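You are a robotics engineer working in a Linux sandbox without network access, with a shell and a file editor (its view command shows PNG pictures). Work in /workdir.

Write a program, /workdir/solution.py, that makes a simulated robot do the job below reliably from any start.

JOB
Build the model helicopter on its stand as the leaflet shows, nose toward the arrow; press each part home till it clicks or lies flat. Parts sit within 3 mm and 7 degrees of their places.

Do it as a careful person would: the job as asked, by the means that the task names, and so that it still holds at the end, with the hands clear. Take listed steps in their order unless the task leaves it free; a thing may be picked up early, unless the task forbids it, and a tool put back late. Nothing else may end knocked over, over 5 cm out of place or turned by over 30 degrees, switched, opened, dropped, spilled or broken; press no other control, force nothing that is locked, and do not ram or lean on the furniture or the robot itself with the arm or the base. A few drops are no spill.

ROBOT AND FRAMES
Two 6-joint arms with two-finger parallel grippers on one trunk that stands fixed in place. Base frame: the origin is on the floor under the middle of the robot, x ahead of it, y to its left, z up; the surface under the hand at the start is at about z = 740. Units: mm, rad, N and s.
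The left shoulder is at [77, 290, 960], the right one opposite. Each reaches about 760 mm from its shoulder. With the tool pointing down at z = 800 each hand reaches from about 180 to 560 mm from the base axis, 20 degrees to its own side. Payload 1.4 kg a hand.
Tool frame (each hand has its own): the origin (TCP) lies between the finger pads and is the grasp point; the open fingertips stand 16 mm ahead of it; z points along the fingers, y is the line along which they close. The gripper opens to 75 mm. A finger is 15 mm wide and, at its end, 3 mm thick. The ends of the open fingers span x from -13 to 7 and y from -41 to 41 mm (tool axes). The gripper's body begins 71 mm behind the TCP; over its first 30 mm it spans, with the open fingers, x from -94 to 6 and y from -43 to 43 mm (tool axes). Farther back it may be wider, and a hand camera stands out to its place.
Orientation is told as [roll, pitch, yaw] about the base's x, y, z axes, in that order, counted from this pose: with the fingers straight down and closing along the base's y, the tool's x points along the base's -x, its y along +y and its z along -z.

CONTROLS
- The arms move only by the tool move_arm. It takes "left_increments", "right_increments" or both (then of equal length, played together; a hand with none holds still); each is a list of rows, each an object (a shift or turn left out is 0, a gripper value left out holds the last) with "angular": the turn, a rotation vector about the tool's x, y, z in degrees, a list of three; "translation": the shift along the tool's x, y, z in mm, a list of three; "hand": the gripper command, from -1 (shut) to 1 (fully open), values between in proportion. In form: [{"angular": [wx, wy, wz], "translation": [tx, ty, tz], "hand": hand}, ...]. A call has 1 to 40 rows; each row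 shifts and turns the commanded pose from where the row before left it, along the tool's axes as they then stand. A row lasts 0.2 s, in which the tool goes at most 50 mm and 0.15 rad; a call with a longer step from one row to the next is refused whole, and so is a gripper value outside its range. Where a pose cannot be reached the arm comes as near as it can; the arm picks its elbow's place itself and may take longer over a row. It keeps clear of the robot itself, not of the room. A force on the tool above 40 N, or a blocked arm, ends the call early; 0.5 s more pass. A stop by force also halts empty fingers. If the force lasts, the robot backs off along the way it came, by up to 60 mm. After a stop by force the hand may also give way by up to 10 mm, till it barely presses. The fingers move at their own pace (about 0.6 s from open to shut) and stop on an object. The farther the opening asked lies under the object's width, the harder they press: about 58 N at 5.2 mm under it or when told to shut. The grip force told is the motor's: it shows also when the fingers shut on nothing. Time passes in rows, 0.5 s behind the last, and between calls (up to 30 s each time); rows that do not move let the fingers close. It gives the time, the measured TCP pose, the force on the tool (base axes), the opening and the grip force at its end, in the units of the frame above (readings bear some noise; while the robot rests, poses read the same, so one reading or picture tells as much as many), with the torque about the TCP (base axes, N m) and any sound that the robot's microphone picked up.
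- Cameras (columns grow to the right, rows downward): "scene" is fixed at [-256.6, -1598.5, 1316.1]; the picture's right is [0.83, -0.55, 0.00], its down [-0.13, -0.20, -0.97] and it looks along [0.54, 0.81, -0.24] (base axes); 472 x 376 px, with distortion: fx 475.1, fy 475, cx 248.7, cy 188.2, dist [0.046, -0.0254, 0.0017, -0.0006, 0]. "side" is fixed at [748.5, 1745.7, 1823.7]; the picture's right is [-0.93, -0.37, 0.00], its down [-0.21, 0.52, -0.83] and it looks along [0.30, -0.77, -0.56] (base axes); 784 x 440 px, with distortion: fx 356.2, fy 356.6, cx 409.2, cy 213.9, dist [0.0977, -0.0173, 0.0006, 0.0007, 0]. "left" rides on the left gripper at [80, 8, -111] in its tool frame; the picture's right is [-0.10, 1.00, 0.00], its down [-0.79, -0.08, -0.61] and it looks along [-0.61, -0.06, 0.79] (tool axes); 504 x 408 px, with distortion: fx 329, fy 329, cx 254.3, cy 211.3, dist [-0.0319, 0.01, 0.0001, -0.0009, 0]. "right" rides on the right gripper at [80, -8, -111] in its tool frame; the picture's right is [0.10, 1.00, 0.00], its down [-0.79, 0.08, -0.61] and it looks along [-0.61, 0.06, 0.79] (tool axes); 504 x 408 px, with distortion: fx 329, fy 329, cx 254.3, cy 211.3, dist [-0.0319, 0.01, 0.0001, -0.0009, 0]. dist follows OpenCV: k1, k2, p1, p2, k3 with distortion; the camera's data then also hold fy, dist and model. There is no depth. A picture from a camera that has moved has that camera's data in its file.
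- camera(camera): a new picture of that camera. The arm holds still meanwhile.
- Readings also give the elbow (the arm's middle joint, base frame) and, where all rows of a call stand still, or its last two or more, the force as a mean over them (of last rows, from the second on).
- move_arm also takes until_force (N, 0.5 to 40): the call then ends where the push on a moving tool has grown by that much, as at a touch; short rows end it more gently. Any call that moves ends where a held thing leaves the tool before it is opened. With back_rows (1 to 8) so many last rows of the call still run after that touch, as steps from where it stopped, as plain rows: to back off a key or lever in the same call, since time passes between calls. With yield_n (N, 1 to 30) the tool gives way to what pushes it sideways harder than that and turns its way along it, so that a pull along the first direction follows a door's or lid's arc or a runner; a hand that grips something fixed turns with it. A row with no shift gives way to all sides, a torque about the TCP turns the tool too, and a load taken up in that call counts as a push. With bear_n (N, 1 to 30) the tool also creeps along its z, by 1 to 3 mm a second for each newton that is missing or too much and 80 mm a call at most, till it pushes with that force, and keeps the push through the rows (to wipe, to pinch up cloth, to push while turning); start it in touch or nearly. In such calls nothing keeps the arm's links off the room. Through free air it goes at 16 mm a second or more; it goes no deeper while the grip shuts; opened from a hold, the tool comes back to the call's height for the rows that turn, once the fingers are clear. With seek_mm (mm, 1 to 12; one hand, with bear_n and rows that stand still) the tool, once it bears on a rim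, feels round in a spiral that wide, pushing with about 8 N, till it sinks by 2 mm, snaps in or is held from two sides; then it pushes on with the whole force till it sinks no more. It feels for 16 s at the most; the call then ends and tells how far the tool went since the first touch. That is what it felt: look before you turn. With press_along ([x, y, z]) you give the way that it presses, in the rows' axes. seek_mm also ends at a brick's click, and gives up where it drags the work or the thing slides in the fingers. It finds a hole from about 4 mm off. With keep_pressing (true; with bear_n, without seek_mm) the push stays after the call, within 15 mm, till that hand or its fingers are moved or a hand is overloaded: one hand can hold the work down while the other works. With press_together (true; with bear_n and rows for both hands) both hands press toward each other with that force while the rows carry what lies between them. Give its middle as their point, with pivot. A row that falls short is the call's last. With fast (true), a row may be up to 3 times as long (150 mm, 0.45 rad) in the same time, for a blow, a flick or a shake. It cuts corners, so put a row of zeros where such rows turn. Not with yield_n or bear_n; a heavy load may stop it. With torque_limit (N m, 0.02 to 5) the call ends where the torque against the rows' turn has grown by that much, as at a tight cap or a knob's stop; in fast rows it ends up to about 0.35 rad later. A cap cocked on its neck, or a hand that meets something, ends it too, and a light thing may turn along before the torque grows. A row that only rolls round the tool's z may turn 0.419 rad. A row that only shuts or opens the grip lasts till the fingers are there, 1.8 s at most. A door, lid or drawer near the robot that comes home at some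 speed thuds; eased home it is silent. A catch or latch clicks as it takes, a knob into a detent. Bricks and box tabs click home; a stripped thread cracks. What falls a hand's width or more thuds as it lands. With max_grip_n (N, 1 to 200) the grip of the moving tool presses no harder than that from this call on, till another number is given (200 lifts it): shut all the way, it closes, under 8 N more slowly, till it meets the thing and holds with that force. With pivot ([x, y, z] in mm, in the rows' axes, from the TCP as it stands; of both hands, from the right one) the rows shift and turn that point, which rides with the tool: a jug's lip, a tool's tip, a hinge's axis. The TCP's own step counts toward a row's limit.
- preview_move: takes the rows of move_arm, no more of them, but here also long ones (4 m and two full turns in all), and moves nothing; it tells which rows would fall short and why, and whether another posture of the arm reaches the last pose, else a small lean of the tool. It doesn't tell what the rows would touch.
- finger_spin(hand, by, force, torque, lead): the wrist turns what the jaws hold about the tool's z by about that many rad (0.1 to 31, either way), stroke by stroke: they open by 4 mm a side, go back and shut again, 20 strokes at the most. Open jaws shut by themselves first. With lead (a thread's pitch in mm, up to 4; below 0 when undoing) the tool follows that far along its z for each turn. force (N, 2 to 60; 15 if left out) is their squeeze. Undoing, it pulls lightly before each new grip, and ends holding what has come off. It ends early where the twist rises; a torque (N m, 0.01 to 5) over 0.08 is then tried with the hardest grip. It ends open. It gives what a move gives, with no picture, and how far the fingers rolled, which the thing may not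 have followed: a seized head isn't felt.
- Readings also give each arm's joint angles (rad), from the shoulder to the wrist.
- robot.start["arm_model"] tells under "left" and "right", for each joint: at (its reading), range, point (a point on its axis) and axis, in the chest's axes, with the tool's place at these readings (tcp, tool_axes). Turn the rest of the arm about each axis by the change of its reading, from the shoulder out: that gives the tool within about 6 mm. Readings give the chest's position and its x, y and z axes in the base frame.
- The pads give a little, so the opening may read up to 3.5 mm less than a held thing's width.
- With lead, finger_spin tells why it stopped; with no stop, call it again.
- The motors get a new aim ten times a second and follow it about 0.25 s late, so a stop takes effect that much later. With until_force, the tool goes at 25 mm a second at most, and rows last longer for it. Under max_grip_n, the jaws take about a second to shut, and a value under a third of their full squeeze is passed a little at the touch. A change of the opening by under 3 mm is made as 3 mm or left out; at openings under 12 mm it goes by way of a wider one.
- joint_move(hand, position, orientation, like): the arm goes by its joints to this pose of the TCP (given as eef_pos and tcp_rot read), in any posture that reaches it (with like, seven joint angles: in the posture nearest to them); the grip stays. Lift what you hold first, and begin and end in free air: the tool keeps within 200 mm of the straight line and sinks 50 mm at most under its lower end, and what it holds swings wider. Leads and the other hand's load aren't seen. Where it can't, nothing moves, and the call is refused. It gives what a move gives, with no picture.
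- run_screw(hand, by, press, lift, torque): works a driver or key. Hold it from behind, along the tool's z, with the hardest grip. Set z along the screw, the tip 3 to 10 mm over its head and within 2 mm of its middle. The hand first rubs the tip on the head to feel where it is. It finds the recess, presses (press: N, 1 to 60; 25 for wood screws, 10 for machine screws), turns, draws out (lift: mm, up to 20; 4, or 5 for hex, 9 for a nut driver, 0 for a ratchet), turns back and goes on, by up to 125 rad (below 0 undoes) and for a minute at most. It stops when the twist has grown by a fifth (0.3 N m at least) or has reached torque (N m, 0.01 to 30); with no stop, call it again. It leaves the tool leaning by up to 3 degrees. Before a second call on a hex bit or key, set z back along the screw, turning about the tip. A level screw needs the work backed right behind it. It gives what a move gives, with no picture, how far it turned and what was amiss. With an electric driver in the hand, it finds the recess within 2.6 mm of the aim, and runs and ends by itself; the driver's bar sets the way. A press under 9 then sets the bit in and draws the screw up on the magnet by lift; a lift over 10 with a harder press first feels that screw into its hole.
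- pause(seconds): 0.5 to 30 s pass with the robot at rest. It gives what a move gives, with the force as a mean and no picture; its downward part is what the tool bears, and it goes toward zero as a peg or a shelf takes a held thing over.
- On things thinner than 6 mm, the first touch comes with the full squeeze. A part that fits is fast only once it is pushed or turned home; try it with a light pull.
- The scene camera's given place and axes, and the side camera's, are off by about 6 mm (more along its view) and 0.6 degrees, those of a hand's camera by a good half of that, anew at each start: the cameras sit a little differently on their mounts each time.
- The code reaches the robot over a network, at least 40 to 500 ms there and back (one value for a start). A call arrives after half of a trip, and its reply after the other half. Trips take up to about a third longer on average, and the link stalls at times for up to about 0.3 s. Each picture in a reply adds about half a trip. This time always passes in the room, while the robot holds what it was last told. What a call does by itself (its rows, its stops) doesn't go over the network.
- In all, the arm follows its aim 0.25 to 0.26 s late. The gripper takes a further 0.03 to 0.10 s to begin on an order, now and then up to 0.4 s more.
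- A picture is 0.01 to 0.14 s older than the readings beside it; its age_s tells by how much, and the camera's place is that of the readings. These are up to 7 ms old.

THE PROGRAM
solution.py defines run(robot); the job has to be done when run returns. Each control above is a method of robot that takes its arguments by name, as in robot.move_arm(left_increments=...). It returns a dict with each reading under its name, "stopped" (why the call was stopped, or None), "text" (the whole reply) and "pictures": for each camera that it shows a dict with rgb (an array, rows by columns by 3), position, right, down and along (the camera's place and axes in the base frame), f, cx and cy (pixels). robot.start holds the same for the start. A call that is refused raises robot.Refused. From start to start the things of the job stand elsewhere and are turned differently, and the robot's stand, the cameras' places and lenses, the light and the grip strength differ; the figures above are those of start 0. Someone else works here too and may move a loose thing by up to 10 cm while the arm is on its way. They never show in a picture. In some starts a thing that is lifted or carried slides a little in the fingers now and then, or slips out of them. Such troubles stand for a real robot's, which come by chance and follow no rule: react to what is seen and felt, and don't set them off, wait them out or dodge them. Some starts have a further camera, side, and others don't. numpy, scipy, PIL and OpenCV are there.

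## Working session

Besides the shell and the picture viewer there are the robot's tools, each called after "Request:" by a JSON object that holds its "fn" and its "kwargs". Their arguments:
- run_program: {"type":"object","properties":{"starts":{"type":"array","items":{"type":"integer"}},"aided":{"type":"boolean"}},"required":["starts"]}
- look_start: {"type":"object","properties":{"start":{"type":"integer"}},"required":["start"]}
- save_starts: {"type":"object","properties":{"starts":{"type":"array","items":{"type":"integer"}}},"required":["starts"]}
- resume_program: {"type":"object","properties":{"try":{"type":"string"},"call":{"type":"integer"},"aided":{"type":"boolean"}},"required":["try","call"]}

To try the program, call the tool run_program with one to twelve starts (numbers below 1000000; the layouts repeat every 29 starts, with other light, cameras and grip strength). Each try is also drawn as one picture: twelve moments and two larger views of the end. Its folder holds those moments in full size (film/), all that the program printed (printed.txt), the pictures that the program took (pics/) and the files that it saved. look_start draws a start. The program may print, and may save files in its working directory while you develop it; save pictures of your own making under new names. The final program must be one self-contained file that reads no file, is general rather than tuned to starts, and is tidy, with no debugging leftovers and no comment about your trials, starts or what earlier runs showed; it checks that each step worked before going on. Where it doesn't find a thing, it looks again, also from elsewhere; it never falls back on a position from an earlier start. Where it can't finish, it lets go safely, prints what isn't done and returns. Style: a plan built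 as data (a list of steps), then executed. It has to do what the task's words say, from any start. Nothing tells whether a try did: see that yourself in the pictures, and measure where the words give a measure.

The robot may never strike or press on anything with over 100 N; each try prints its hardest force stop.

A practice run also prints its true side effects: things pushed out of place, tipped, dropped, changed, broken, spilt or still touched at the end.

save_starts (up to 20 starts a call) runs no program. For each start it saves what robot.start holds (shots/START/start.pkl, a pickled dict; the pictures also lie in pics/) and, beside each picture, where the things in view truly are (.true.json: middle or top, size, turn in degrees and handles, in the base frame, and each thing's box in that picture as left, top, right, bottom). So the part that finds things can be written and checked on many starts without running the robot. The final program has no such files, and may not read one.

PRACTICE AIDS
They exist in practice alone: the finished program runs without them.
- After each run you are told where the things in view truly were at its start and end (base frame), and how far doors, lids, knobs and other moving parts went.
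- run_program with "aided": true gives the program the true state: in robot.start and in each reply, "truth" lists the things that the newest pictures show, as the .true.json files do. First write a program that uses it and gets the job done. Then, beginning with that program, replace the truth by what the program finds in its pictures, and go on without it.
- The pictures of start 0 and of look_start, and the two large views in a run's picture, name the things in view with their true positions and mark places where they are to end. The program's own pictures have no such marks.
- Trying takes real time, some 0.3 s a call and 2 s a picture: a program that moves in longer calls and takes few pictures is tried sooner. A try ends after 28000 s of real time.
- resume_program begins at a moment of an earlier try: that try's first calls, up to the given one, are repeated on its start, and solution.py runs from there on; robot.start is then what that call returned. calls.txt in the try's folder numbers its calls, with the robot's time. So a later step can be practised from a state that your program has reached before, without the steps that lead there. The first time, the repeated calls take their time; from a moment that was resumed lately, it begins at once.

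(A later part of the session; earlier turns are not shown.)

```bash
cd /workdir; cat src/k_job.py
```

```text
from j_fitting import *
# ---------------------------------------------------------------- looking round

# Tool poses from which the left hand overlooks its half of the table: x, y, z, heading and lean; the right one mirrors them.
OVERLOOKS = [(240, 130, 980, 0, 0), (390, 110, 970, 0, 0), (490, 110, 950, -10, 12), (435, 375, 950, 10, 18),
             (390, 430, 970, 0, 0), (240, 440, 980, 0, 0)]
PATCHES = [(330, 100), (510, 100), (690, 100), (690, 340), (510, 380), (330, 380)]
SEARCH_ORDER = [[FRAME], [GEAR], [CANOPY], [UPPER_ROTOR], [LOWER_ROTOR], [BLOCK, BLOCK_WITH_SHAFT], [SHAFT], [TAIL],
                [BATTERY], [FLYBAR], [MOTOR], [MOTOR], [RECEIVER], [SWASHPLATE], [SPACER]]


def most_unlike(postures, first, count):
    """So many postures that differ as much as they can, beginning at a share of the list."""
    chosen = postures[int(first * len(postures)):][:1]
    while len(chosen) < min(count, len(postures)):
        chosen.append(max(postures, key=lambda q: norm(np.array(chosen) - q).min()))
    return chosen


class Scout:
    """Moves the hands' cameras about to find things."""

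    def __init__(self, robot):
        self.world, self.dice = World(), np.random.default_rng(0)
        self.cal, self.sight = self.world.cal, Sight(self.world)
        self.hands = {side: Hand(robot, side, self.world) for side in SIDE}

    def use(self, side):
        """One hand at work, with the other out of its way."""
        for hand in self.hands.values():
            if hand.side != side:
                hand.park()
        return self.hands[side]

    def sides(self):
        """The two sides, first that of the hand which is at work."""
        return sorted(SIDE, key=lambda side: self.hands[side].parked)

    def visit(self, hand, postures, openings=repeat(75)):
        """Pictures from those of these postures that the hand can get to."""
        for q, opening in zip(postures, openings):
            if hand.gap(q, opening) > 12:
                try:
                    self.use(hand.side).travel(self.cal.tool(hand.side, q), opening)
                except Trouble:
                    log("cannot visit")  # DEV
                    continue
                yield hand.picture()

    def overlook(self, hand, places):
        s = SIDE[hand.side]
        tools = [pose(rz(s * heading * DEG) @ ry(-lean * DEG) @ FINGERS_DOWN, (x, s * y, z)) for x, y, z, heading, lean in places]
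        return list(self.visit(hand, map(hand.posture, tools)))

    def viewpoints(self, hand, point, distances):
        """Postures from which the hand's camera has a point in plain view, the steepest views first."""
        mount, toward = self.cal.mount(hand.side), point - shoulder(hand.side)
        sight = mount[:3, :3] @ (0, -0.25, 0.97)
        tools = []
        for lean, heading, distance in product((-10, -25, 5, -40, 20, 35, 50), np.arange(-100, 101, 20), distances):
            R = rz(np.arctan2(toward[1], toward[0]) + heading * DEG) @ ry(-lean * DEG) @ FINGERS_DOWN
            tools.append(pose(R, point - R @ (mount[:3, 3] + distance * sight)))
        tools = np.array(tools)
        points = hull_points(tools, 75.0)
        good = points[..., 2].min(1) > self.world.safe_height - 5
        good &= self.world.crowding(points) + self.world.strain(hand.side, tools) < 1.2
        return [q for q in self.cal.reading(hand.side, tools[good])[0] if hand.gap(q, 75) > 20]

    def circle(self, hand, point, distances=(200, 260)):
        """Two pictures of a point from different sides."""
        postures = self.viewpoints(hand, point, distances)
        return self.visit(hand, most_unlike(postures[:len(postures) // 2 + 2], self.dice.random(), 2))

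    def views(self, hand, point):
        """A picture from where the hand is, then others of a point, as far as they are asked for."""
        yield hand.picture()
        yield from self.circle(hand, point)

    def calibrate(self, hand):
        """Looks at the stand from many sides, and at the fingers at several openings."""
        postures = self.viewpoints(hand, self.world.stand.T[:3, 3], (260, 320))
        if len(postures) < 15:
            postures += self.viewpoints(hand, self.world.stand.T[:3, 3], (370, 420))
        for picture in self.visit(hand, sorted(most_unlike(postures, 0.3, 6), key=lambda q: q[5]), (75, 50, 26, 12, 50, 75)):
            self.sight.learn_mount(picture)
            self.sight.measure(picture, self.world.stand)

    def survey(self):
        """Finds the stand, learns the arms' errors on it, and finds the parts."""
        pictures = []
        for hand in self.hands.values():
            own = self.overlook(hand, OVERLOOKS[::-1])
            hand.table = table_colour([picture.rgb for picture in own])
            for picture in own:
                picture.table = hand.table
            self.sight.learn_mount(own[0])
            if not self.world.stand:
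                self.sight.find_model(own)
            pictures += own
        if not self.world.stand and not self.look_round(self.sight.find_model):
            raise Trouble("the stand is nowhere to be seen")
        self.sight.map_ground(pictures, 115)
        for side in self.sides():
            self.calibrate(self.hands[side])
        for kinds in SEARCH_ORDER:
            if kinds != [SHAFT] or not self.world.loose(SHAFT):
                self.sight.find(kinds, pictures)
        self.sight.map_ground(pictures, 35)
        self.world.safe_height = TABLE + 65

    def look_round(self, finds):
        """Looks over the whole table, then at each patch of it, till a search of the pictures succeeds."""
        pictures = []
        for side in self.sides():
            pictures += self.overlook(self.hands[side], OVERLOOKS)
            if finds(pictures):
                return True
        return any(finds(list(self.circle(self.hands[side], np.array([x, SIDE[side] * y, TABLE]), (260, 320))))
                   for side, (x, y) in product(self.sides(), PATCHES))

    def look_near(self, hand, kind, point):
        """Looks for a part near a point, from ever more sides; gives it if it is found."""
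        pictures = []
        for picture in self.views(hand, np.r_[point[:2], TABLE]):
            pictures.append(picture)
            found = self.sight.find([kind], pictures, point, 130, tumbled=True, least=0.55 - 0.1 * len(pictures))
            if found:
                return found

    def confirm(self, hand, part):
        """Where the hand sees a loose part, or None if that is not near its place; then it is looked for nearby."""
        before = part.T
        for picture in self.views(hand, move(before, part.kind.shape.middle)):
            if self.sight.shows(picture, part):
                break
            log("hidden")  # DEV
        seen = self.sight.locate(picture, part)
        if seen is not None and part.kind.alike(before, seen):
            return part.kind.nearest(seen, before)
        log("not there")  # DEV
        self.world.things.remove(part)
        found = self.sight.find([part.kind], [picture], before[:3, 3], 130, tumbled=True)
        if found and part.kind.alike(before, found.T):
            self.world.things[-1] = part
            return part.kind.nearest(found.T, before)
        self.world.illusions.append(part)
        if not found:
            self.look_near(hand, part.kind, before[:3, 3])


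# ---------------------------------------------------------------- the job

class Builder(Scout):
    """Carries out the steps of the plan."""

    def __init__(self, robot):
        super().__init__(robot)
        self.early_moves_left, self.refits_left = dict.fromkeys(PLAN, 4), dict.fromkeys(PLAN, 2)
        self.sought_in_vain, self.unchecked = set(), []

    def holder(self):
        return next((hand for hand in self.hands.values() if hand.held), None)

    def approach(self, side, part, tool):
        """Goes over a tool pose at a part, looking from high and then from low; gives how its place is to be corrected, or None."""
        hand, before, above = self.use(side), part.T, backed(tool, HOVER)
        for place in hand.stages(above):
            hand.travel(place, hand.widest(above) or 25)
            seen = self.confirm(hand, part)
            if seen is None:
                return None
        if norm(hand.miss(above)) > 15:
            hand.travel(above, hand.widest(above) or 25)
        return seen @ inv(before)

    def push(self, part, push):
        hand, correction = self.hands[push.side], self.approach(push.side, part, push.tool)
        if correction is not None:
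            hand.open(0)
            if hand.reach(correction @ push.tool):
                hand.line(correction @ push.end, 8 if part.kind in SPINNING else 4, until_force=12)
            log("pushed", hand.miss(correction @ push.end), hand.stopped)  # DEV
            hand.retreat()
            self.world.things.remove(part)
            self.look_near(hand, part.kind, push.after[:3, 3])

    def take(self, step, part, pick):
        hand, correction = self.hands[pick.side], self.approach(pick.side, part, pick.tool)
        if correction is None:
            return
        pick.tool, pick.part = correction @ pick.tool, correction @ pick.part
        hand.open(pick.opening)
        if hand.reach(pick.tool):
            hand.shut()
            log("shut", hand.miss(pick.tool), "width", hand.opening, pick.width, hand.force)  # DEV
            hand.held = self.sight.measure_grip(hand.picture(), step, part, pick)
        if hand.held:
            self.world.things.remove(part)
            hand.line(lifted(hand.T, max(HOVER, part.sunk + 18)))
        else:
            log("missed", hand.miss(pick.tool), hand.opening, hand.force)  # DEV
            self.world.mishaps.append((part.kind, pick.grip))
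            self.world.illusions.append(part)
            hand.open(pick.opening)
            hand.retreat()
            self.confirm(hand, part)

    def carry(self, hand, T):
        """Brings the held part to a tool pose; gives a picture from there if the part still sits about as it did."""
        held, before, pictures = hand.held, hand.held.grip, []
        for goal in (hand.beside(T), T):
            self.use(hand.side).travel(goal)
            if hand.opening < held.width - 4.5:
                raise Dropped("the fingers are empty")
            pictures.append(hand.picture())
        self.sight.follow_grip(pictures[1].shared_with(pictures[0]), held)
        change = held.kind.offset(inv(before), inv(held.grip))
        return pictures[1] if norm(change[:3]) < 6 * DEG and norm(change[3:]) < 5 else None

    def leave(self, pick):
        """Puts the held part down on the table."""
        hand = self.hands[pick.side]
        if self.carry(hand, lifted(pick.tool, 20)):
            self.set_down(hand, pick.part)

    def set_down(self, hand, T):
        held, part, tool = hand.held, Thing(hand.held.kind, T), T @ hand.held.grip
        hand.line(lifted(tool, 9))
        hand.lower(tool, -9)
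        hand.relax()
        log("set down", hand.miss(tool), hand.stopped, hand.force)  # DEV
        hand.release(TAKE_MARGIN)
        self.world.things.append(part)
        hand.retreat()
        if self.confirm(hand, part) is None:
            self.world.mishaps.append((held.kind, held.planned))

    def put_back(self):
        """Puts the held part down where it was taken from."""
        hand = self.holder()
        held = hand.held
        self.world.mishaps.append((held.kind, held.planned))
        self.use(hand.side).travel(lifted(held.origin @ held.grip, HOVER + 10))
        self.set_down(hand, held.origin)

    def seat(self, step, pick):
        """Makes one try at putting the held part into its seat; after three, it has to be taken anew."""
        hand, world = self.hands[pick.side], self.world
        held, picture = hand.held, self.carry(hand, lifted(pick.tool, step.entry + 12))
        if not picture:
            return
        model = self.sight.fit_model(picture)
        if model.quality < GOOD_FIT and not held.stand_checked:
            log("stand?")  # DEV
            held.stand_checked = True
            self.look_round(self.sight.find_model)
            return
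        seat = step.kind.nearest(self.sight.seat(picture, model, step), pick.part)
        if norm((seat - pick.part)[:3, 3]) > 10 and norm((seat - world.seat(step))[:3, 3]) < 8:
            return
        fitting = Fitting(hand, step, seat)
        try:
            if not fitting.complete(reach=2.5 + 1.5 * held.tries):
                fitting.withdraw()
                held.tries += 1
                self.unchecked = [part for part in world.fitted if part.kind is step.covers and fitting.pressed]
                if held.tries == 3 or self.unchecked:
                    world.mishaps.append((step.kind, held.planned))
                    held.fits = False
                return
        except Dropped:
            log("DROPPED at the seat")  # DEV
        hand.release(LEAVE_MARGIN)
        hand.retreat()
        part = world.build(step)
        if not (step.clicks and world.clicks > fitting.clicks):
            self.inspect(hand, part)
        else: self.sight.misplacement(hand.picture(), part)  # DEV

    def inspect(self, hand, part):
        """Looks at a fitted part that has not clicked; one that is missing or sits badly counts as loose again."""
        world, step = self.world, part.step
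        offsets = (self.sight.misplacement(picture, part) for picture in self.views(hand, move(part.T, part.kind.shape.middle)))
        offset = next((offset for offset in offsets if offset is not None), None)
        if offset is None:
            log("missing")  # DEV
            world.unbuild(part)
        elif (step.clicks or offset[5] > 3.5 or norm(offset[:3]) > 5.5 * DEG) and self.refits_left[step]:
            log("refit")  # DEV
            self.refits_left[step] -= 1
            world.unbuild(part)
            world.things.append(Thing(step.kind, part.T @ twist(offset), sunk=max(1, step.entry - offset[5])))

    def take_stock(self):
        """Checks fitted parts that may have been disturbed, and looks for parts that are lost."""
        world = self.world
        while self.unchecked:
            self.inspect(self.hands[self.sides()[0]], self.unchecked.pop())
        for kind in world.missing():
            needed_now = kind is world.todo()[0].kind and not world.loose(kind)
            if needed_now or kind not in self.sought_in_vain:
                log("search", kind.name)  # DEV
                if not self.look_round(lambda pictures: self.sight.find([kind], pictures, tumbled=True)):
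                    self.sought_in_vain.add(kind)
                    if needed_now:
                        raise Trouble("the %s is nowhere to be seen" % kind.name)

    def early_moves(self):
        """The later steps' parts that the growing model would shut in, each with the cost and the moves that fetch it in time."""
        world, todo = self.world, self.world.todo()
        for i, step in enumerate(todo[1:], 1):
            if not self.early_moves_left[step] or any(other.kind is step.kind for other in todo[i + 1:]):
                continue
            for part in world.loose(step.kind):
                if part.later is None:
                    part.later = Planner(world.after(todo[:i], part), step, part).solve()[0]
                if part.later > 15:
                    cost, moves = Planner(world, step, part).solve()
                    if cost < part.later - 1.5 and (cost < 17 or i == 1
                                                    or cost < Planner(world.after(todo[:1], part), step, part).solve()[0] - 0.3):
                        yield cost, moves, step, part

    def clearings(self, push):
        """The later steps' parts that lie in the way of a push, each with the moves that take it elsewhere."""
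        for step in self.world.todo()[1:]:
            for part in self.world.loose(step.kind):
                if part in push.brushed and self.early_moves_left[step]:
                    moves = Planner(self.world, step, part).solve()[1]
                    if moves and not isinstance(moves[0], Push):
                        yield step, part, moves

    def next_moves(self):
        """What to do next: a step, its loose part if none is held, and the moves that bring that to its seat."""
        if self.holder():
            held = self.holder().held
            return held.step, None, Planner(self.world, held.step, held=held).solve()[1]
        self.take_stock()
        step, ways = self.world.todo()[0], list(self.early_moves())
        ways = ways or [(*Planner(self.world, step, part).solve(), step, part) for part in self.world.loose(step.kind)]
        _, moves, chosen, part = min(ways, key=lambda way: way[0])
        if moves and isinstance(moves[0], Push):
            chosen, part, moves = next(self.clearings(moves[0]), (chosen, part, moves))
        self.early_moves_left[chosen] -= chosen is not step
        return chosen, part, moves

    def act(self, step, part, moves):
        """Makes the first of the moves."""
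        log("==", step.kind.name, describe(moves))  # DEV
        if not moves and not part:
            self.put_back()
        elif not moves:
            self.world.things.remove(part)
            self.world.illusions.append(part)
            raise Trouble("no way was found to bring the %s to its place" % step.kind.name)
        elif isinstance(moves[0], Push):
            self.push(part, moves[0])
        elif part:
            self.take(step, part, moves[0])
        elif moves[0].station.seat:
            self.seat(step, moves[0])
        else:
            self.leave(moves[0])

    def do(self, step):
        """Works till the step's part is home."""
        troubles = 0
        for _ in range(40):
            if step in self.world.done():
                return
            checkpoint(self)  # DEV
            try:
                self.act(*self.next_moves())
            except Dropped:
                log("DROPPED")  # DEV
                hand = self.holder()
                held, hand.held = hand.held, None
                self.look_near(hand, held.kind, (hand.T @ inv(held.grip))[:3, 3])
            except Trouble as trouble:
                log("TROUBLE", trouble)  # DEV
                troubles += 1
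                if troubles > 4:
                    raise
        raise Trouble("the %s would not go into its place" % step.kind.name)

    def stand_clear(self):
        """Puts down what is still held and parks both hands."""
        for action in [self.put_back] * bool(self.holder()) + [self.hands[side].park for side in self.sides()]:
            try:
                action()
            except (Trouble, Dropped) as trouble:
                print("While standing clear:", trouble)

    def undone(self):
        """What is still to be done, in words."""
        loose = self.world.clicks < sum(step.clicks for step in self.world.done())
        return ["fit the " + step.kind.name for step in self.world.todo()] + ["press home a part that has not clicked"] * loose


def describe(moves):  # DEV
    lean = lambda T: '%+d' % (np.degrees(np.arccos(min(1, -T[2, 2]))) * (-1 if T[2, 0] > 0 else 1)) + ('/t%d' % np.degrees(np.arcsin(T[2, 1])) if abs(T[2, 1]) > .05 else '')  # DEV
    return ' '.join('PUSH:' + a.side[0] + lean(a.tool) + '@%d' % norm((a.end - a.tool)[:3, 3]) if isinstance(a, Push) else a.side[0] + lean(a.tool) + ('s%d' % (a.skew / DEG) if a.skew else '') + 'w%d' % a.width for a in moves)  # DEV


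def run(robot):
    robot, Builder = Counter(robot), begin  # DEV
    builder = Builder(robot)
    try:
        builder.survey()
        for step in PLAN:
            if PLAN.index(step) >= STEPS: break  # DEV
            builder.do(step)
    except Trouble as trouble:
        print("Stopped:", trouble)
    except Exception:  # DEV
        import traceback; traceback.print_exc(file=__import__("sys").stdout)  # DEV
    builder.stand_clear()
    print("Not done: " + "; ".join(builder.undone()) if builder.undone() else "The helicopter is built.")
    finish()  # DEV
```

```bash
cd /workdir; cat src/f_world.py src/g_planner.py
```

```text
from e_calibration import *
# ---------------------------------------------------------------- what is on the table

CELL = 5.0
GRID = np.stack(np.meshgrid(np.arange(100, 950, CELL), np.arange(-800, 800, CELL), indexing="ij"), -1)


def on_grid(field, points):
    cells = np.clip(np.round((points[..., :2] - GRID[0, 0]) / CELL).astype(int), 0, np.array(field.shape) - 1)
    return field[cells[..., 0], cells[..., 1]]


def body_cost(points):
    """The cost of sets of points for being near the robot's chest plate, or its mast and shoulders."""
    depths = [np.minimum(front - points[..., 0], top - points[..., 2]).max(-1) for front, top in ((185, 885), (115, 1010))]
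    return (np.maximum(0, np.maximum(*depths)) / 6) ** 2


class Thing(Landmark):
    """A thing at rest; sunk: how deep it sits in or on another; later: the cost of fetching it when its turn comes."""

    def __init__(self, kind, T, sunk=0.0):
        super().__init__(T)
        self.kind, self.sunk, self.later = kind, sunk, None


class Fitted:
    """A part of the model, which goes where the stand goes."""

    def __init__(self, step, stand):
        self.step, self.kind, self.place, self.stand = step, step.kind, place_on_stand(step), stand

    @property
    def T(self):
        return self.stand.T @ self.place


class World:
    """The things in view, the model as far as it is built, and the ground that other things take up.

    It also remembers grips that failed, tool poses that a hand could not get to, and things that were not really there.
    """

    def __init__(self):
        self.cal, self.things, self.stand, self.fitted = Calibration(), [], None, []
        self.room, self.safe_height = np.full(GRID.shape[:2], 100.0), TABLE + 140
        self.clicks, self.mishaps, self.blocked, self.illusions = 0, [], [], []

    def model(self):
        return [self.stand] + self.fitted

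    def set_stand(self, stand):
        self.things = [stand] + self.fitted + [thing for thing in self.things if thing not in self.model() + [stand]]
        self.stand, stand.kind = stand, STAND
        for part in self.fitted:
            part.stand = stand

    def seat(self, step):
        return self.stand.T @ place_on_stand(step)

    def loose(self, kind):
        return [thing for thing in self.things if thing.kind is kind and thing not in self.fitted]

    def done(self):
        return tuple(step for step in PLAN if any(part.step is step for part in self.fitted))

    def todo(self):
        return [step for step in PLAN if step not in self.done()]

    def steps_before(self, step):
        return self.todo()[:self.todo().index(step)]

    def missing(self):
        """The kinds of which fewer parts are known than the steps still need."""
        needed = [step.kind for step in self.todo()]
        return [kind for kind in dict.fromkeys(needed) if len(self.loose(kind)) < needed.count(kind)]

    def build(self, step):
        self.fitted.append(Fitted(step, self.stand))
        self.things.append(self.fitted[-1])
        return self.fitted[-1]

    def unbuild(self, part):
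        self.fitted.remove(part)
        self.things.remove(part)

    def after(self, steps, spare=None, keep=False):
        """The world as it will be after these steps, or (keep) with their parts also where they lie now."""
        later = copy(self)
        later.things, later.fitted = list(self.things), list(self.fitted)
        for step in steps:
            for used in [thing for thing in later.loose(step.kind) if thing is not spare and not keep][:1]:
                later.things.remove(used)
            later.build(step)
        return later

    def gap(self, shape, T, limit, ignore=None):
        """The gap between a shape at pose T and the things, up to a limit."""
        for thing in self.things:
            if thing is not ignore and limit > 0:
                limit = thing.kind.shape.gap(shape, inv(thing.T) @ T, limit)
        return limit

    def crowding(self, points):
        """The cost of sets of points for being near the robot's own body, or over ground that is not bare table."""
        inside = np.maximum(0, 12 - on_grid(self.room, points).min(-1))
        return (inside / 22) ** 2 + body_cost(points)

    def strain(self, side, *tools):
        """The cost of tool poses for bringing the arm near its limits or the room, the worst of the sets given."""
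        room = self.cal.reading(side, np.array(tools))[1].min(0)
        cost = np.where(room > 0.02, 2 * ramp(room, 0.3, 0) ** 2, np.inf) + self.crowding(wrist_corners(side, tools[0]))
        return cost + sum(6 * ramp(unlikeness(np.array(tools), T, 120).min(0), 1.0, 0.4)
                          for hand, T in self.blocked if hand == side)

    def free_rests(self, kind, lies, ignore):
        """Poses at which a part could be put down with room round it: some for each rest and turn."""
        taken = self.room <= 0
        for thing in self.things:
            if thing is not ignore:
                cells = np.round((move(thing.T, thing.kind.shape.probes)[:, :2] - GRID[0, 0]) / CELL).astype(np.int32)
                taken |= cv2.fillConvexPoly(np.zeros(taken.shape, np.uint8), cv2.convexHull(cells[:, ::-1].copy()), 1) > 0
        free = ndimage.distance_transform_edt(~taken & (GRID[..., 0] > 200)) * CELL
        spots, rests = GRID[30:85:4, 70:251:4].reshape(-1, 2), []
        for rest, period in lies:
            for turn in np.arange(0, max(period, 0.01), 30 * DEG):
                outline = move(placed(0, 0, turn, rest), kind.shape.probes[::7])[:, :2]
                around = on_grid(free, spots[:, None] + outline).min(1)
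                for y in (-260, 0, 260):
                    score = np.minimum(around, 60) - norm((spots - (380, y)) * (1, 1.5)) / 7 - 1000 * (around < 18)
                    if score.max() > -100:
                        rests.append(placed(*spots[score.argmax()], turn, rest))
        return rests
from f_world import *
# ---------------------------------------------------------------- planning

MOVE_COST = 4.0
TAKE_MARGIN, LEAVE_MARGIN = 11, 7
HOVER = 30.0
HULL = np.vstack([corners for corners, _ in both_fingers(FINGER + [FINGER_BASE], 0.01)] + HOUSING)
HULL_SLIDE = np.sign(HULL[:, 1]) * (HULL[:, 2] > -73) * (np.abs(HULL[:, 1]) < 40) / 2
HULL_ROOM = 1.5 + 5 * ramp(HULL[:, 2], 0, -60)
PUSH_TURNS = np.array([rz(aside * DEG) @ ry(-lean * DEG) @ rz(roll * DEG) @ FINGERS_DOWN for aside, lean, roll
                       in product(range(-100, 101, 25), range(15, 56, 5), (-105, -80, -40, 0, 40, 80, 105))])


def hull_points(tools, openings):
    """The gripper's corners in the base frame, for any number of poses and openings."""
    axes = np.float32(np.swapaxes(tools[..., :3, :], -1, -2))
    points = np.float32(HULL) @ axes[..., :3, :] + axes[..., 3:, :]
    points += np.float32(np.multiply.outer(openings, HULL_SLIDE))[..., None] * axes[..., 1:2, :]
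    return points


def tightness(gap):
    return 0.25 * (5 - gap) ** 2 if gap > 1.2 else np.inf


class Station:
    """A pose at which a part is taken or left, with what each hand, grip and turn of the part costs there."""

    def __init__(self, planner, world, T, rise=HOVER, seat=False, skews=(0,)):
        self.planner, self.world, self.T, self.rise, self.seat, self.checked = planner, world, T, rise, seat, set()
        grips, parts = planner.grips, T @ planner.kind.turns
        down, tilt = (np.einsum("sj,gj->gs", parts[:, 2, :3], grips[:, :3, axis]) for axis in (2, 1))
        g, turn = np.nonzero((down < -0.15) & (np.abs(tilt) * planner.widths[:, None] < 8) & (planner.fits | (not seat))[:, None])
        g, turn, skew = np.tile(g, len(skews)), np.tile(turn, len(skews)), np.repeat(skews, len(g))
        tools = parts[turn] @ grips[g]
        middles = tools[:, :3, 3] + 8 * tools[:, :3, 2]
        tools[:, :3, :3] = Rotation.from_rotvec(np.outer(skew, UP)).as_matrix() @ tools[:, :3, :3]
        tools[:, :3, 3] = middles - 8 * tools[:, :3, 2]
        openings = (planner.widths[g] + 16 * np.abs(np.sin(skew))) / np.cos(skew) + (LEAVE_MARGIN if seat else TAKE_MARGIN)
        points = hull_points(tools, openings)
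        low = (points[..., 2] - TABLE - HULL_ROOM).min(1)
        keep = np.flatnonzero(low > -7 * (g == len(planner.kind.grips)))
        self.grip, self.turn, self.skew, self.tools, self.openings = (a[keep] for a in (g, turn, skew, tools, openings.clip(0, 75)))
        lean, tilt = np.arccos(-self.tools[:, 2, 2].clip(-1, 1)), np.arcsin(self.tools[:, 2, 1])
        cost = (lean / (0.65 if seat else 1.0)) ** 2 + (tilt * planner.widths[self.grip] / 5) ** 2
        cost += seat * (6 * ramp(-self.tools[:, 2, 0], 0.26, 0.67) + body_cost(points[keep] - (22, 0, 20)))
        cost += (self.skew / 0.3) ** 2 + 1.5 * (self.skew != 0) + 2.2 * ramp(low[keep], 2, -7) + world.crowding(points[keep])
        self.cost = np.array([cost + world.strain(side, self.tools, lifted(self.tools, rise), backed(self.tools, rise)) for side in SIDE])
        self.gather()

    def gather(self):
        self.best = np.full((len(SIDE), len(self.planner.grips)), np.inf)
        for best, cost in zip(self.best, self.cost):
            np.minimum.at(best, self.grip, cost)

    def overhang(self, shape, tool):
        """The cost of passing close by the model on the way down to a tool pose, and of the model blocking the view."""
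        gap, hidden = 14, False
        eyes = [move(backed(tool, height), CAMERA_MOUNT["left"][:3, 3] * (1, 0, 1)) for height in (0, HOVER)]
        for height, part in product(range(0, 181, 30), self.world.fitted[2:]):
            gap = part.kind.shape.gap(shape, inv(part.T) @ lifted(tool, height), gap) if gap > 0 else 0
        for eye, part in product(eyes, self.world.fitted):
            hidden |= part.kind.shape.hit(move(inv(part.T), eye), (move(tool, [[0, 0, 8]]) - eye) @ part.T[:3, :3], 3)[0][0] < 1
        return 12 * ramp(gap, 14, 0) ** 2 + 2.5 * hidden

    def confirm(self, k):
        """Adds the cost of near misses to a choice; tells whether that had been done before."""
        if k in self.checked:
            return True
        planner, tool, g = self.planner, self.tools[k], self.grip[k]
        shape = gripper(round(self.openings[k]))
        if planner.grip_is_free(g):
            part, way = self.T @ planner.kind.turns[self.turn[k]], [backed(tool, h) for h in np.arange(0, self.rise + 1, 10)]
            gap = min(planner.kind.shape.gap(shape, inv(part) @ T, 3.5) for T in way[:4]) + 1.5
            gap = max(gap, 2 * (g == len(planner.kind.grips)))
            for T in way:
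                gap = self.world.gap(shape, T, gap, planner.part)
            self.cost[:, k] += tightness(gap) + (0 if self.seat else self.overhang(shape, tool))
        else:
            self.cost[:, self.grip == g] = np.inf
        self.checked.add(k)
        self.gather()
        return False


class Pick:
    """One hand's cheapest use of a grip at a station."""

    def __init__(self, station, hand, grip):
        planner, k = station.planner, np.where(station.grip == grip, station.cost[hand], np.inf).argmin()
        self.station, self.index, self.side = station, k, list(SIDE)[hand]
        self.tool, self.opening, self.skew = station.tools[k], station.openings[k], station.skew[k]
        self.part = station.T @ planner.kind.turns[station.turn[k]]
        self.grip, self.width, self.fits = planner.grips[grip], planner.widths[grip], planner.fits[grip]


class Push:
    """A stroke with shut fingers that brings a part from a place where it cannot be gripped to a better one.

    way: the part's poses in turn. spots: where the fingertip may meet it, coming from behind and passing over its height.
    """

    def __init__(self, world, part, way, spots, behind, height, cost):
        R = rz(np.arctan2(behind[1], behind[0])) @ PUSH_TURNS
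        overhang = np.maximum(0, R[:, :, 2] @ behind / -R[:, 2, 2])
        k, spots = np.tile(np.flatnonzero(overhang < 1.05), len(spots)), np.repeat(spots, (overhang < 1.05).sum(), 0)
        self.after, (tools, ends) = way[-1], np.tile(np.eye(4), (2, len(k), 1, 1))
        for poses, tips in ((tools, spots + np.outer(7 + 0.8 * height * overhang[k], behind)),
                            (ends, move(way[-1] @ inv(way[0]), spots + 2 * behind))):
            tips[:, 2] = TABLE + 3 + np.abs(R[k, 2, :2]) @ (5.6, 2.8)
            poses[:, :3, :3], poses[:, :3, 3] = R[k], tips - 16 * R[k, :, 2]
        points = hull_points(tools, 0.0)
        cost += 3 * np.arccos(-tools[:, 2, 2]) ** 2 + world.crowding(np.hstack([points, hull_points(ends, 0.0)]))
        cost += np.where((points[..., 2] - TABLE > HULL_ROOM).all(1), 0, np.inf)
        self.brushed = [thing for T, thing in product(way[1:], world.things)
                        if thing is not part and thing.kind.shape.gap(part.kind.shape, inv(thing.T) @ T, 2) < 2]
        cost += 3 * len(self.brushed)
        costs = np.array([cost + world.strain(side, tools, lifted(tools, HOVER), ends) for side in SIDE])
        self.cost = np.inf
        for hand, k in zip(*np.unravel_index(costs.argsort(axis=None)[:60], costs.shape)):
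            if costs[hand, k] >= self.cost:
                break
            gap = part.kind.shape.gap(gripper(0), inv(part.T) @ tools[k], 5)
            for share in np.linspace(0, 1, 10) if gap > 1.2 else ():
                gap = world.gap(gripper(0), tools[k] + share * (ends[k] - tools[k]), gap, part)
            if costs[hand, k] + tightness(gap) < self.cost:
                self.cost, self.side, self.tool, self.end = costs[hand, k] + tightness(gap), list(SIDE)[hand], tools[k], ends[k]


def swings(world, part):
    """Pushes on one blade of a rotor that turn it about its hub, toward the robot."""
    hub, length = part.T[:3, 3], part.kind.shape.radius
    for along, angle in product((part.T[:3, 0], -part.T[:3, 0]), (45, 65, 85)):
        behind = np.cross(UP, along) * np.sign(-along[1] or 1)
        turn = -angle * DEG * np.sign(np.cross(along, behind)[2])
        way = [shift(*hub) @ pose(rz(a)) @ shift(*-hub) @ part.T for a in np.linspace(0, turn, 9)]
        yield Push(world, part, way, [hub + length * (share * along + 0.07 * behind) for share in (0.56, 0.75, 0.9)],
                   behind, 12, MOVE_COST)


def shoves(world, part):
    """Pushes at the middle of a part that slide it over the table."""
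    middle = move(part.T, part.kind.shape.middle)
    points = move(part.T, part.kind.shape.probes) - middle
    for heading, distance in product(range(0, 360, 40), (45, 80)):
        behind, aside, _ = rz(heading * DEG).T
        inline = points[np.abs(points @ aside) < 7]
        way = [shift(*-length * behind) @ part.T for length in np.linspace(0, distance, 6)]
        yield Push(world, part, way, [middle + (inline @ behind).max() * behind], behind,
                   middle[2] + inline[:, 2].max() - TABLE, 2 * MOVE_COST + distance / 30)


class Planner:
    """Finds the cheapest way of a part to its seat: straight there, or by way of one or two rests on the table.

    If other steps come first, the part has to be put down where it can be taken again after them.
    """

    def __init__(self, world, step, part=None, held=None):
        self.world, self.kind, self.part, self.held = world, step.kind, part, held
        self.first, self.free = world.steps_before(step), {}
        grips = self.kind.grips + ([(held.grip, held.width, 0, held.fits)] if held else [])
        self.grips, self.widths, self.costs, self.fits = (np.array(column) for column in zip(*grips))
        self.costs += sum(1.5 * ramp(unlikeness(self.grips, grip, 20), 0.6, 0.1)
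                          for kind, grip in world.mishaps if kind is self.kind)
        later = world.after(self.first, part)
        self.goal = Station(self, later, later.seat(step), step.entry + 10, seat=True)
        self.rests, self.lies = [], 0

    def grip_is_free(self, g):
        if g not in self.free:
            shut = gripper(round(self.widths[g]) + 2)
            self.free[g] = g == len(self.kind.grips) or self.kind.shape.gap(shut, self.grips[g], 1) > 0
        return self.free[g]

    def cheapest(self, start):
        """The cost and the picks, taking and leaving in turn, that are cheapest by what is known so far."""
        first = start.best if start else np.full_like(self.goal.best, np.inf)
        if self.held:
            first[list(SIDE).index(self.held.side), -1] = 0
        onward, layers = [self.goal.best + self.costs + MOVE_COST], []
        table = np.array([station.best for station in self.rests])
        for _ in range(2 if self.rests else 0):
            layers.append(table + (table + onward[-1]).min((1, 2), keepdims=True))
            onward.append(layers[-1].min(0) + self.costs + MOVE_COST)
        totals = first + np.array(onward)
        totals[0] += np.inf if self.first else 0
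        level, hand, grip = np.unravel_index(totals.argmin(), totals.shape)
        if np.isinf(totals.min()):
            return np.inf, []
        picks = [Pick(start, hand, grip)] if start else []
        for i in reversed(range(level)):
            station = self.rests[layers[i][:, hand, grip].argmin()]
            picks.append(Pick(station, hand, grip))
            hand, grip = np.unravel_index((station.best + onward[i]).argmin(), station.best.shape)
            picks.append(Pick(station, hand, grip))
        return totals.min(), picks + [Pick(self.goal, hand, grip)]

    def search(self, T=None):
        start = None
        if self.part:
            squares_up = self.kind.shape.radius < 69 and (self.kind.folds < ROUND or T[2, 2] < 0.9)
            start = Station(self, self.world, T, skews=np.array([0, -18, 18, -33, 33] if squares_up else [0]) * DEG)
            if np.isinf(start.best.min()):
                return np.inf, []
        while True:
            cost, picks = self.cheapest(start)
            if all([pick.station.confirm(pick.index) for pick in picks]):
                lies = self.kind.any_rests if np.isinf(cost) and self.lies else self.kind.rests
                if cost < 2 * MOVE_COST + 1 or len(lies) <= self.lies:
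                    return cost, picks
                crowded = self.world.after(self.first, self.part, keep=True)
                self.rests += [Station(self, crowded, rest) for rest in crowded.free_rests(self.kind, lies[self.lies:], self.part)]
                self.lies = len(lies)

    def solve(self):
        """The least cost and its moves: picks, after a push if that helps."""
        cost, moves = self.search(self.part and self.part.T)
        on_the_table = self.part and not self.part.sunk
        for pushes, worth, possible in ((swings, 3.5, self.kind in ROTORS), (shoves, 6, True)):
            if on_the_table and possible and cost > worth * MOVE_COST:
                for push in sorted(pushes(self.world, self.part), key=lambda push: push.cost):
                    if push.cost + MOVE_COST < cost:
                        onward, picks = self.search(push.after)
                        if push.cost + onward < cost:
                            cost, moves = push.cost + onward, [push] + picks
        return cost, moves
```

```bash
cd /workdir; cat src/i_hand.py src/j_fitting.py src/z_dev.py
```

```text
from h_sight import *
# ---------------------------------------------------------------- moving a hand

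PARKED = np.array([-0.7, -0.3, 2.0, 1.3, np.pi / 2, 0])
GRIP_FORCE, TOUCH = 40, 2.1
STIFFNESS = np.array([75, 75, 70, 10, 10, 8]) * 1000.0  # N mm / rad, joint by joint


class Trouble(Exception):
    """A move did not go as planned."""


class Dropped(Exception):
    """The part has left the fingers."""


class Hand:
    def __init__(self, robot, side, world):
        self.robot, self.side, self.world, self.cal = robot, side, world, world.cal
        self.held, self.parked, self.bias = None, False, np.zeros(6)
        self.table = table_colour([robot.start["pictures"][side]["rgb"]])
        self.note(robot.start)
        self.aim = self.q

    def note(self, reply):
        side = self.side
        R = Rotation.from_euler("xyz", reply[side + "_tcp_rot"]).as_matrix() @ FINGERS_DOWN
        self.q = backward(side, pose(R, reply[side + "_eef_pos"]))[0] + self.bias
        self.opening = max(0.0, reply[side + "_gripper_width"])
        self.force = np.array(reply.get(side + "_mean force", reply[side + "_contact_force"]))
        self.stopped, self.short = reply.get("stopped"), "out of reach" in reply["text"]
        heard = "".join(line for line in reply["text"].splitlines() if line.startswith("heard"))
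        self.world.clicks += heard.count("snap") - heard.count("pop")
        CLOCK[0] = reply["time"]  # DEV
        for line in reply["text"].split("\n"):  # DEV
            if line and not line.startswith(("left_", "right_", "left joints", "right joints", "time", "chest", "head", "stops so far")): log("   >", line.replace("out of reach, approached as far as the arm can", "OOR")[:200].split("; the commanded")[0])  # DEV

    @property
    def T(self):
        return self.cal.tool(self.side, self.q)

    def play(self, rows, **options):
        for first in range(0, len(rows), 40):
            try:
                self.note(self.robot.move_arm(**{self.side + "_increments": rows[first:first + 40]}, **options))
            except self.robot.Refused as refusal:
                raise Trouble("a move was refused: %s" % refusal)
            if self.held and "left the tool" in (self.stopped or ""):
                raise Dropped("the part has left the fingers")
            if self.stopped or self.short:
                return

    def follow(self, postures, pace=45.0, start=None, wait=2, **options):
        """Goes in straight lines through the poses of these joint readings, by so many mm a row."""
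        rows, last = [], forward(self.side, self.q if start is None else start)
        for goal in (forward(self.side, q) for q in postures):
            way, start = untwist(inv(last) @ goal), last
            count = int(max(norm(way[3:]) / pace, norm(way[:3]) / (0.0031 * pace))) + 1
            for i in range(count):
                step = untwist(inv(last) @ start @ twist(way * (i + 1) / count))
                rows.append({"angular": (step[:3] / DEG).tolist(), "translation": step[3:].tolist()})
                last = last @ twist(step)
        self.parked = False
        self.play(rows + [{}] * wait, **options)
        self.aim = self.q if self.stopped or self.short else postures[-1]

    def posture(self, T):
        return np.clip(self.cal.reading(self.side, T)[0], JOINT_LOW, JOINT_HIGH)

    def line(self, T, pace=12.0, **options):
        self.follow([self.posture(T)], pace, **options)

    def miss(self, T):
        return (T - self.T)[:3, 3]

    def home_in(self, T, across, upright):
        """Corrects for the joints' give until the tool is this near to a pose."""
        for _ in range(5):
            miss = self.miss(T)
            near = norm(miss[:2]) < across and abs(miss[2]) < upright and norm(untwist(inv(self.T) @ T)[:3]) < 0.8 * DEG
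            if near or self.force[2] > 5:
                break
            self.line(lifted(T, -0.4 * miss[2]))

    def reach(self, T):
        """Brings the empty hand down from over a tool pose, in steps; tells whether nothing was in its way."""
        self.home_in(backed(T, HOVER), 1.5, 6)
        for height in (20, 11, 3):
            if self.force[2] < 5:
                self.line(backed(T, height), 5)
        self.home_in(T, 1.2, 1.2)
        log("down", self.miss(T), self.stopped, self.force)  # DEV
        if self.force[2] > 5:
            self.line(backed(self.T, self.force[2] - 2))
        return norm(self.miss(T)) < 4.5

    def bodies(self, q, opening):
        T = self.cal.tool(self.side, q)
        return [(gripper(round(opening)), T)] + ([(self.held.kind.shape, T @ inv(self.held.grip))] if self.held else [])

    def outline(self, q, opening):
        bodies = self.bodies(q, opening)
        return np.vstack([move(T, shape.vertices) for shape, T in bodies] + [wrist_corners(self.side, bodies[0][1])])

    def gap(self, q, opening):
        return min(self.world.gap(shape, T, 22) for shape, T in self.bodies(q, opening))

    def raised(self, q, height, inward):
        """A posture like q with everything above a height, drawn toward the shoulder by a share of the rise."""
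        T, rise = forward(self.side, q), max(0, height - self.outline(q, self.opening)[:, 2].min())
        back = unit((shoulder(self.side) - T[:3, 3]) * (1, 1, 0))
        q = backward(self.side, shift(*(rise * (UP + inward * back))) @ T)[0] if rise else q
        return within_limits(q)

    def route(self, goal, opening):
        """Postures from here to a goal by way of two others: the lowest way that keeps clear of everything."""
        world, dice = self.world, np.random.default_rng(0)
        ends = [(forward(self.side, q)[:3, 3], self.gap(q, opening), self.outline(q, opening)[:, 2].min())
                for q in (self.q, goal)]
        crowding = max(world.crowding(self.outline(q, opening)) for q in (self.q, goal))

        def postures(corners):
            corners = [self.q, *corners, goal]
            return np.vstack([np.linspace(a, b, int(np.abs((b - a) * (1.6, 1.6, 1.3, 1, 1, 1)).max() / 0.075) + 2)[1:]
                              for a, b in zip(corners, corners[1:])])

        def cheaper(best, corners, cost):
            for q in postures(corners):
                if cost >= best[0]:
                    return best
                points, place = self.outline(q, opening), forward(self.side, q)[:3, 3]
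                wanted = min([22] + [there + 0.15 * norm(place - end) - 1.5 for end, there, _ in ends])
                floor = min([world.safe_height - 12] + [low + 0.4 * norm((place - end)[:2]) - 4 for end, _, low in ends])
                cost += (max(0, wanted - self.gap(q, opening)) / 3) ** 2 + (max(0, floor - points[:, 2].min()) / 10) ** 2
                cost += 0.2 * max(0, world.crowding(points) - crowding)
            return (cost, corners) if cost < best[0] else best

        best = np.inf, []
        for height, inward in product(np.arange(world.safe_height, TABLE + 260, 35), (0.1, 0.6, 1.3)):
            if best[0] > 0.1 + (height - world.safe_height) / 400:
                corners = np.array([self.raised(q, height, inward) for q in (self.q, goal)])
                best = cheaper(best, corners, (height - world.safe_height) / 400)
        first = best[0]  # DEV
        for _ in range(150):
            if best[0] > 1.2:
                change = dice.normal(size=(2, 6)) * (0.15, 0.15, 0.15, 0.25, 0.25, 0.5) * dice.random((2, 1))
                best = cheaper(best, within_limits(best[1] + change), 0.5)
        if first > 1.2: log("route cost", first, best[0])  # DEV
        return list(postures(best[1]))

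    def travel(self, T, opening=None):
        """Goes through free air to a tool pose; the empty fingers take an opening."""
        goal, opening = self.posture(T), self.opening if self.held or opening is None else opening
        if opening < self.opening - 3:
            self.open(opening)
        for near in (12, 25, 25):
            direct = norm(self.miss(T)) < near and np.abs(goal - self.q).max() < near / 80
            self.follow([goal] if direct else self.route(goal, self.opening), 20 if direct else 45)
            there = not self.stopped and (direct or norm(self.miss(T)) < 5)
            if there or self.stopped:
                break
        if not there:
            self.world.blocked.append((self.side, T))
            raise Trouble("the %s hand cannot get to where it is needed" % self.side)
        if opening > self.opening + 3:
            self.open(opening)

    def beside(self, T):
        """A tool pose a little above and beside another, from which the camera sees another background."""
        q = self.posture(T)
        q = self.raised(q, self.outline(q, self.opening)[:, 2].min() + 30, 0.4)
        aside = max((q + (turn, 0, 0, 0, 0, 0) for turn in (-0.05, 0.05)), key=lambda q: self.gap(q, self.opening))
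        return self.cal.tool(self.side, aside)

    def stages(self, T):
        """The poses on the way down to a tool pose: first one at which the hand is above all loose parts, if there is room."""
        q = self.raised(self.posture(T), TABLE + 58, 0.1)
        high = self.cal.tool(self.side, q)
        return [high, T] if high[2, 3] > T[2, 3] + 12 and self.gap(q, self.widest(T) or 25) > 8 else [T]

    def widest(self, T):
        """The widest opening, for the best view, that leaves room round the fingers at a tool pose."""
        return next((opening for opening in (75, 55, 40) if self.world.gap(gripper(opening), T, 7) >= 7
                     and hull_points(T, opening)[:, 2].min() > TABLE + 7), None)

    def retreat(self):
        """Draws the open hand off a part and opens it wide for a look."""
        self.line(backed(self.T, HOVER))
        if (self.widest(self.T) or 0) > self.opening + 3:
            self.open(self.widest(self.T))

    def park(self):
        if not self.parked:
            self.travel(self.cal.tool(self.side, PARKED))
            self.parked = True

    def open(self, width, wait=0):
        self.play([{"hand": float(np.clip(width / 37.5 - 1, -1, 1))}] + [{}] * wait)

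    def shut(self):
        self.play([{"hand": -1.0}], max_grip_n=GRIP_FORCE)

    def release(self, margin):
        """Lets go of the held part; one that can roll first comes to rest between the fingers."""
        width, rolls, self.held = self.held.width, self.held.kind.folds == ROUND and abs((self.T @ inv(self.held.grip))[2, 2]) < 0.7, None
        if rolls:
            self.open(width + 5, wait=10)
        self.open(width + margin)

    def picture(self):
        """A picture from the hand at rest; the hand's readings are brought into line with the camera's."""
        for _ in range(4):
            data = self.robot.camera(camera=self.side)["pictures"][self.side]
            picture = Picture(data, self.side, self.opening, self.table, self.held)
            if norm((forward(self.side, picture.q) - forward(self.side, self.q - self.bias))[:3, 3]) < 1.8:
                break
            log("moving")  # DEV
            self.note(self.robot.pause(seconds=0.5))
        self.bias, self.aim, self.q = self.bias + picture.q - self.q, self.aim + picture.q - self.q, picture.q
        picture.number = len(SHOTS); SHOTS.append(dict(truth=self.robot.truth, data=dict(data), side=self.side, opening=self.opening, table=self.table, time=CLOCK[0])); keep(SHOTS)  # DEV
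        return picture

    def give(self, force):
        """How far the soft joints must be aimed beyond their readings for the held part's foot to push with a force."""
        T, points, axes = chain(self.side, self.q)
        return np.cross(axes, move(T, inv(self.held.grip)[:3, 3]) - points) @ force / STIFFNESS

    def lower(self, tool, floor, steer=True):
        """Goes down toward a tool pose in short steps, till the load bears or the hand is this high over the pose."""
        for _ in range(30):
            if self.force[2] > TOUCH or -self.miss(tool)[2] < floor:
                break
            if steer and self.force[2] < 1:
                self.aim = self.q
            level = min(self.cal.tool(self.side, q)[2, 3] for q in (self.q, self.aim)) - 2.8
            self.follow([self.posture(lifted(tool, level - tool[2, 3]))], 3, self.aim)

    def lean(self, T, force, pace=4.0):
        """Aims at a tool pose and, beyond it, at a push with a force."""
        self.follow([self.posture(T) + self.give(force)], pace, self.aim)

    def bear(self, force):
        """Brings the downward push up to a force, and eases any push to the side."""
        self.follow([self.aim + self.give((self.force - force * UP) * (0.4, 0.4, 1))], 5.0, self.aim, 3)

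    def relax(self):
        """Brings the arm's aim back to where the tool is, so that it no longer pushes."""
        for _ in range(3):
            self.follow([self.q], 8.0, self.aim)
            if self.force[2] < 2.5:
                break
SHOTS = []  # DEV
def keep(shots):  # DEV
    with open("rgb%03d.pkl" % ((len(shots) - 1) // 50 * 50), "ab") as f: pickle.dump([shots[-1]["data"].pop("rgb")], f)  # DEV
from i_hand import *
# ---------------------------------------------------------------- fitting a part by feel

FLEX = 0.25  # mm that the readings sink for each newton without the part moving
NUDGE = 6.0
NEARLY_HOME = 4.7


class Fitting:
    """One try at putting the held part into its seat."""

    def __init__(self, hand, step, seat):
        self.hand, self.step, self.seat, self.tool = hand, step, seat, seat @ hand.held.grip
        self.clicks, self.pressed = hand.world.clicks, False

    def offset(self):
        return (self.hand.T @ inv(self.hand.held.grip) - self.seat)[:3, 3]

    def height(self):
        return self.offset()[2] + FLEX * max(0, self.hand.force[2])

    def astray(self):
        """Whether the part is so far off its line that it must have slipped off the rim."""
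        return norm(self.offset()[:2]) > 7.5

    def state(self, tag, *a):  # DEV
        x = untwist(inv(self.seat) @ self.hand.T @ inv(self.hand.held.grip))  # DEV
        log(tag, x[:3] / DEG, self.offset(), "h", self.height(), "F", self.hand.force, *a)  # DEV

    def land(self):
        """Lowers the part till it touches, or till it is past the rim and then as far as it slides."""
        hand, entry = self.hand, self.step.entry
        for height in (8, 5):
            if hand.force[2] < TOUCH:
                hand.line(lifted(self.tool, entry + height), 3)
        hand.lower(self.tool, max(entry - 5, 0))
        self.state("land")  # DEV
        if self.height() < entry - 4.5:
            self.slide()

    def slide(self):
        """Slides the part down as far as it goes under a light push."""
        hand = self.hand
        tool = shift(*self.offset()[:2] / 2, 0) @ self.tool
        for _ in range(8):
            hand.lower(tool, -3, steer=False)
            before = self.height()
            self.state("low")  # DEV
            if before < 2 or self.astray():
                break
            hand.lean(hand.T, -NUDGE * UP)
            if self.height() > before - 1.5:
                break
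        self.state("slide")  # DEV

    def feel(self, reach):
        """Rubs the part lightly to and fro over the rim, in a star; tells whether it has dropped in."""
        hand, rim = self.hand, self.height()
        push, drag, bias = TOUCH, 0.8, np.zeros(3)
        start = np.arctan2(-self.offset()[1], -self.offset()[0])
        for leg in range(14):
            spot = reach * rz(start + leg * 160 * DEG)[:, 0]
            way = unit((spot - self.offset()) * (1, 1, 0))
            hand.lean(shift(*spot) @ lifted(self.tool, rim), drag * way + bias - push * UP)
            self.state("leg", spot[:2], "drag", drag, "push", push)  # DEV
            if self.height() < rim - 2.2:
                return True
            if self.astray():
                break
            miss = (spot - self.offset()) * (1, 1, 0)
            drag = np.clip(drag + 0.12 * miss @ way, 0, 2.5)
            bias += 0.06 * miss
            push += 0.5 * (TOUCH - hand.force[2])
        return False

    def home(self):
        if self.step.clicks:
            return self.hand.world.clicks > self.clicks
        return -4.5 < self.height() < 2.8 and self.hand.force[2] > 3.5 and not self.astray()

    def press(self):
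        """Presses harder and harder till the part is home and all that should have clicked has done so."""
        hand, due = self.hand, sum(step.clicks for step in self.hand.world.done() + (self.step,))
        self.pressed = True
        hand.lean(hand.T, -NUDGE * UP)
        for force in (8, 13, 18, 23, 28, 32, 35):
            hand.bear(force)
            self.state("press %d" % force)  # DEV
            home = self.home()
            if home and hand.world.clicks >= due or self.height() < -4.5:
                break
        hand.relax()
        self.state("relaxed")  # DEV
        return home

    def complete(self, reach):
        """Works the part past each rim that stops it and presses it home; tells whether it is there."""
        self.land()
        rim, entry = self.height(), self.step.entry
        if rim < min(NEARLY_HOME, 0.62 * entry):
            return self.press()
        for _ in range(3):
            if not self.feel(reach) or self.astray():
                break
            self.slide()
            if self.height() - max(0, rim - entry) < NEARLY_HOME:
                return self.press()
        return self.height() < min(entry - 2, NEARLY_HOME + 1.5) and self.press()

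    def withdraw(self):
        self.hand.relax()
        self.hand.line(lifted(self.tool, self.step.entry + 13), 6)
from k_job import *  # DEV
STEPS, RESUME, CHECKS, CALLS = 14, None, [], [0]  # DEV
import io, base64, zlib  # DEV
class Counter:  # DEV
    def __init__(self, robot): self.r, self.start, self.Refused = robot, robot.start, robot.Refused  # DEV
    def __getattr__(self, name):  # DEV
        def call(**a):  # DEV
            CALLS[0] += 1  # DEV
            reply = getattr(self.r, name)(**a); self.truth = reply.get("truth")  # DEV
            return reply  # DEV
        return call  # DEV
def checkpoint(builder):  # DEV
    names = {id(k): n for n, k in globals().items() if isinstance(k, Kind) or n in ("Builder", "World", "Calibration", "Thing", "Landmark", "Sight", "Hand", "Held", "Fitted")}; names.update({id(s): i for i, s in enumerate(PLAN)})  # DEV
    class P(pickle.Pickler):  # DEV
        def persistent_id(self, o): return "robot" if isinstance(o, Counter) else names.get(id(o))  # DEV
    builder.__dict__.pop("survey", None); f = io.BytesIO(); P(f).dump((builder, CALLS[0], CLOCK[0]))  # DEV
    CHECKS.append((CALLS[0], len(builder.world.fitted), bool(builder.holder()), zlib.compress(f.getvalue()))); log("CHECK", CALLS[0])  # DEV
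def restore(blob, robot):  # DEV
    class U(pickle.Unpickler):  # DEV
        def persistent_load(self, n): return robot if n == "robot" else PLAN[n] if isinstance(n, int) else globals()[n]  # DEV
    return U(io.BytesIO(zlib.decompress(blob))).load()  # DEV
def begin(robot):  # DEV
    OUT[0] = open("log.txt", "w")  # DEV
    if not RESUME: return Builder(robot)  # DEV
    builder, CALLS[0], CLOCK[0] = restore(base64.b64decode(RESUME), robot); builder.survey = lambda: None  # DEV
    return upgrade(builder)  # DEV
def upgrade(b):  # DEV
    for k, v in dict(dice=np.random.default_rng(0), sought_in_vain=set(), unchecked=[]).items(): b.__dict__.setdefault(k, v)  # DEV
    b.world.__dict__.setdefault("blocked", [])  # DEV
    for p, s in zip(b.world.fitted, PLAN): p.__dict__.setdefault("step", s)  # DEV
    return b  # DEV
def finish():  # DEV
    pickle.dump((SHOTS, EVENTS, CHECKS), open("log.pkl", "wb")); print("%d MB, cpu %.0f, time %.0f, calls %d, pictures %d" % (__import__("resource").getrusage(0).ru_maxrss // 1024, time.process_time(), CLOCK[0], CALLS[0], len(SHOTS)))  # DEV
```

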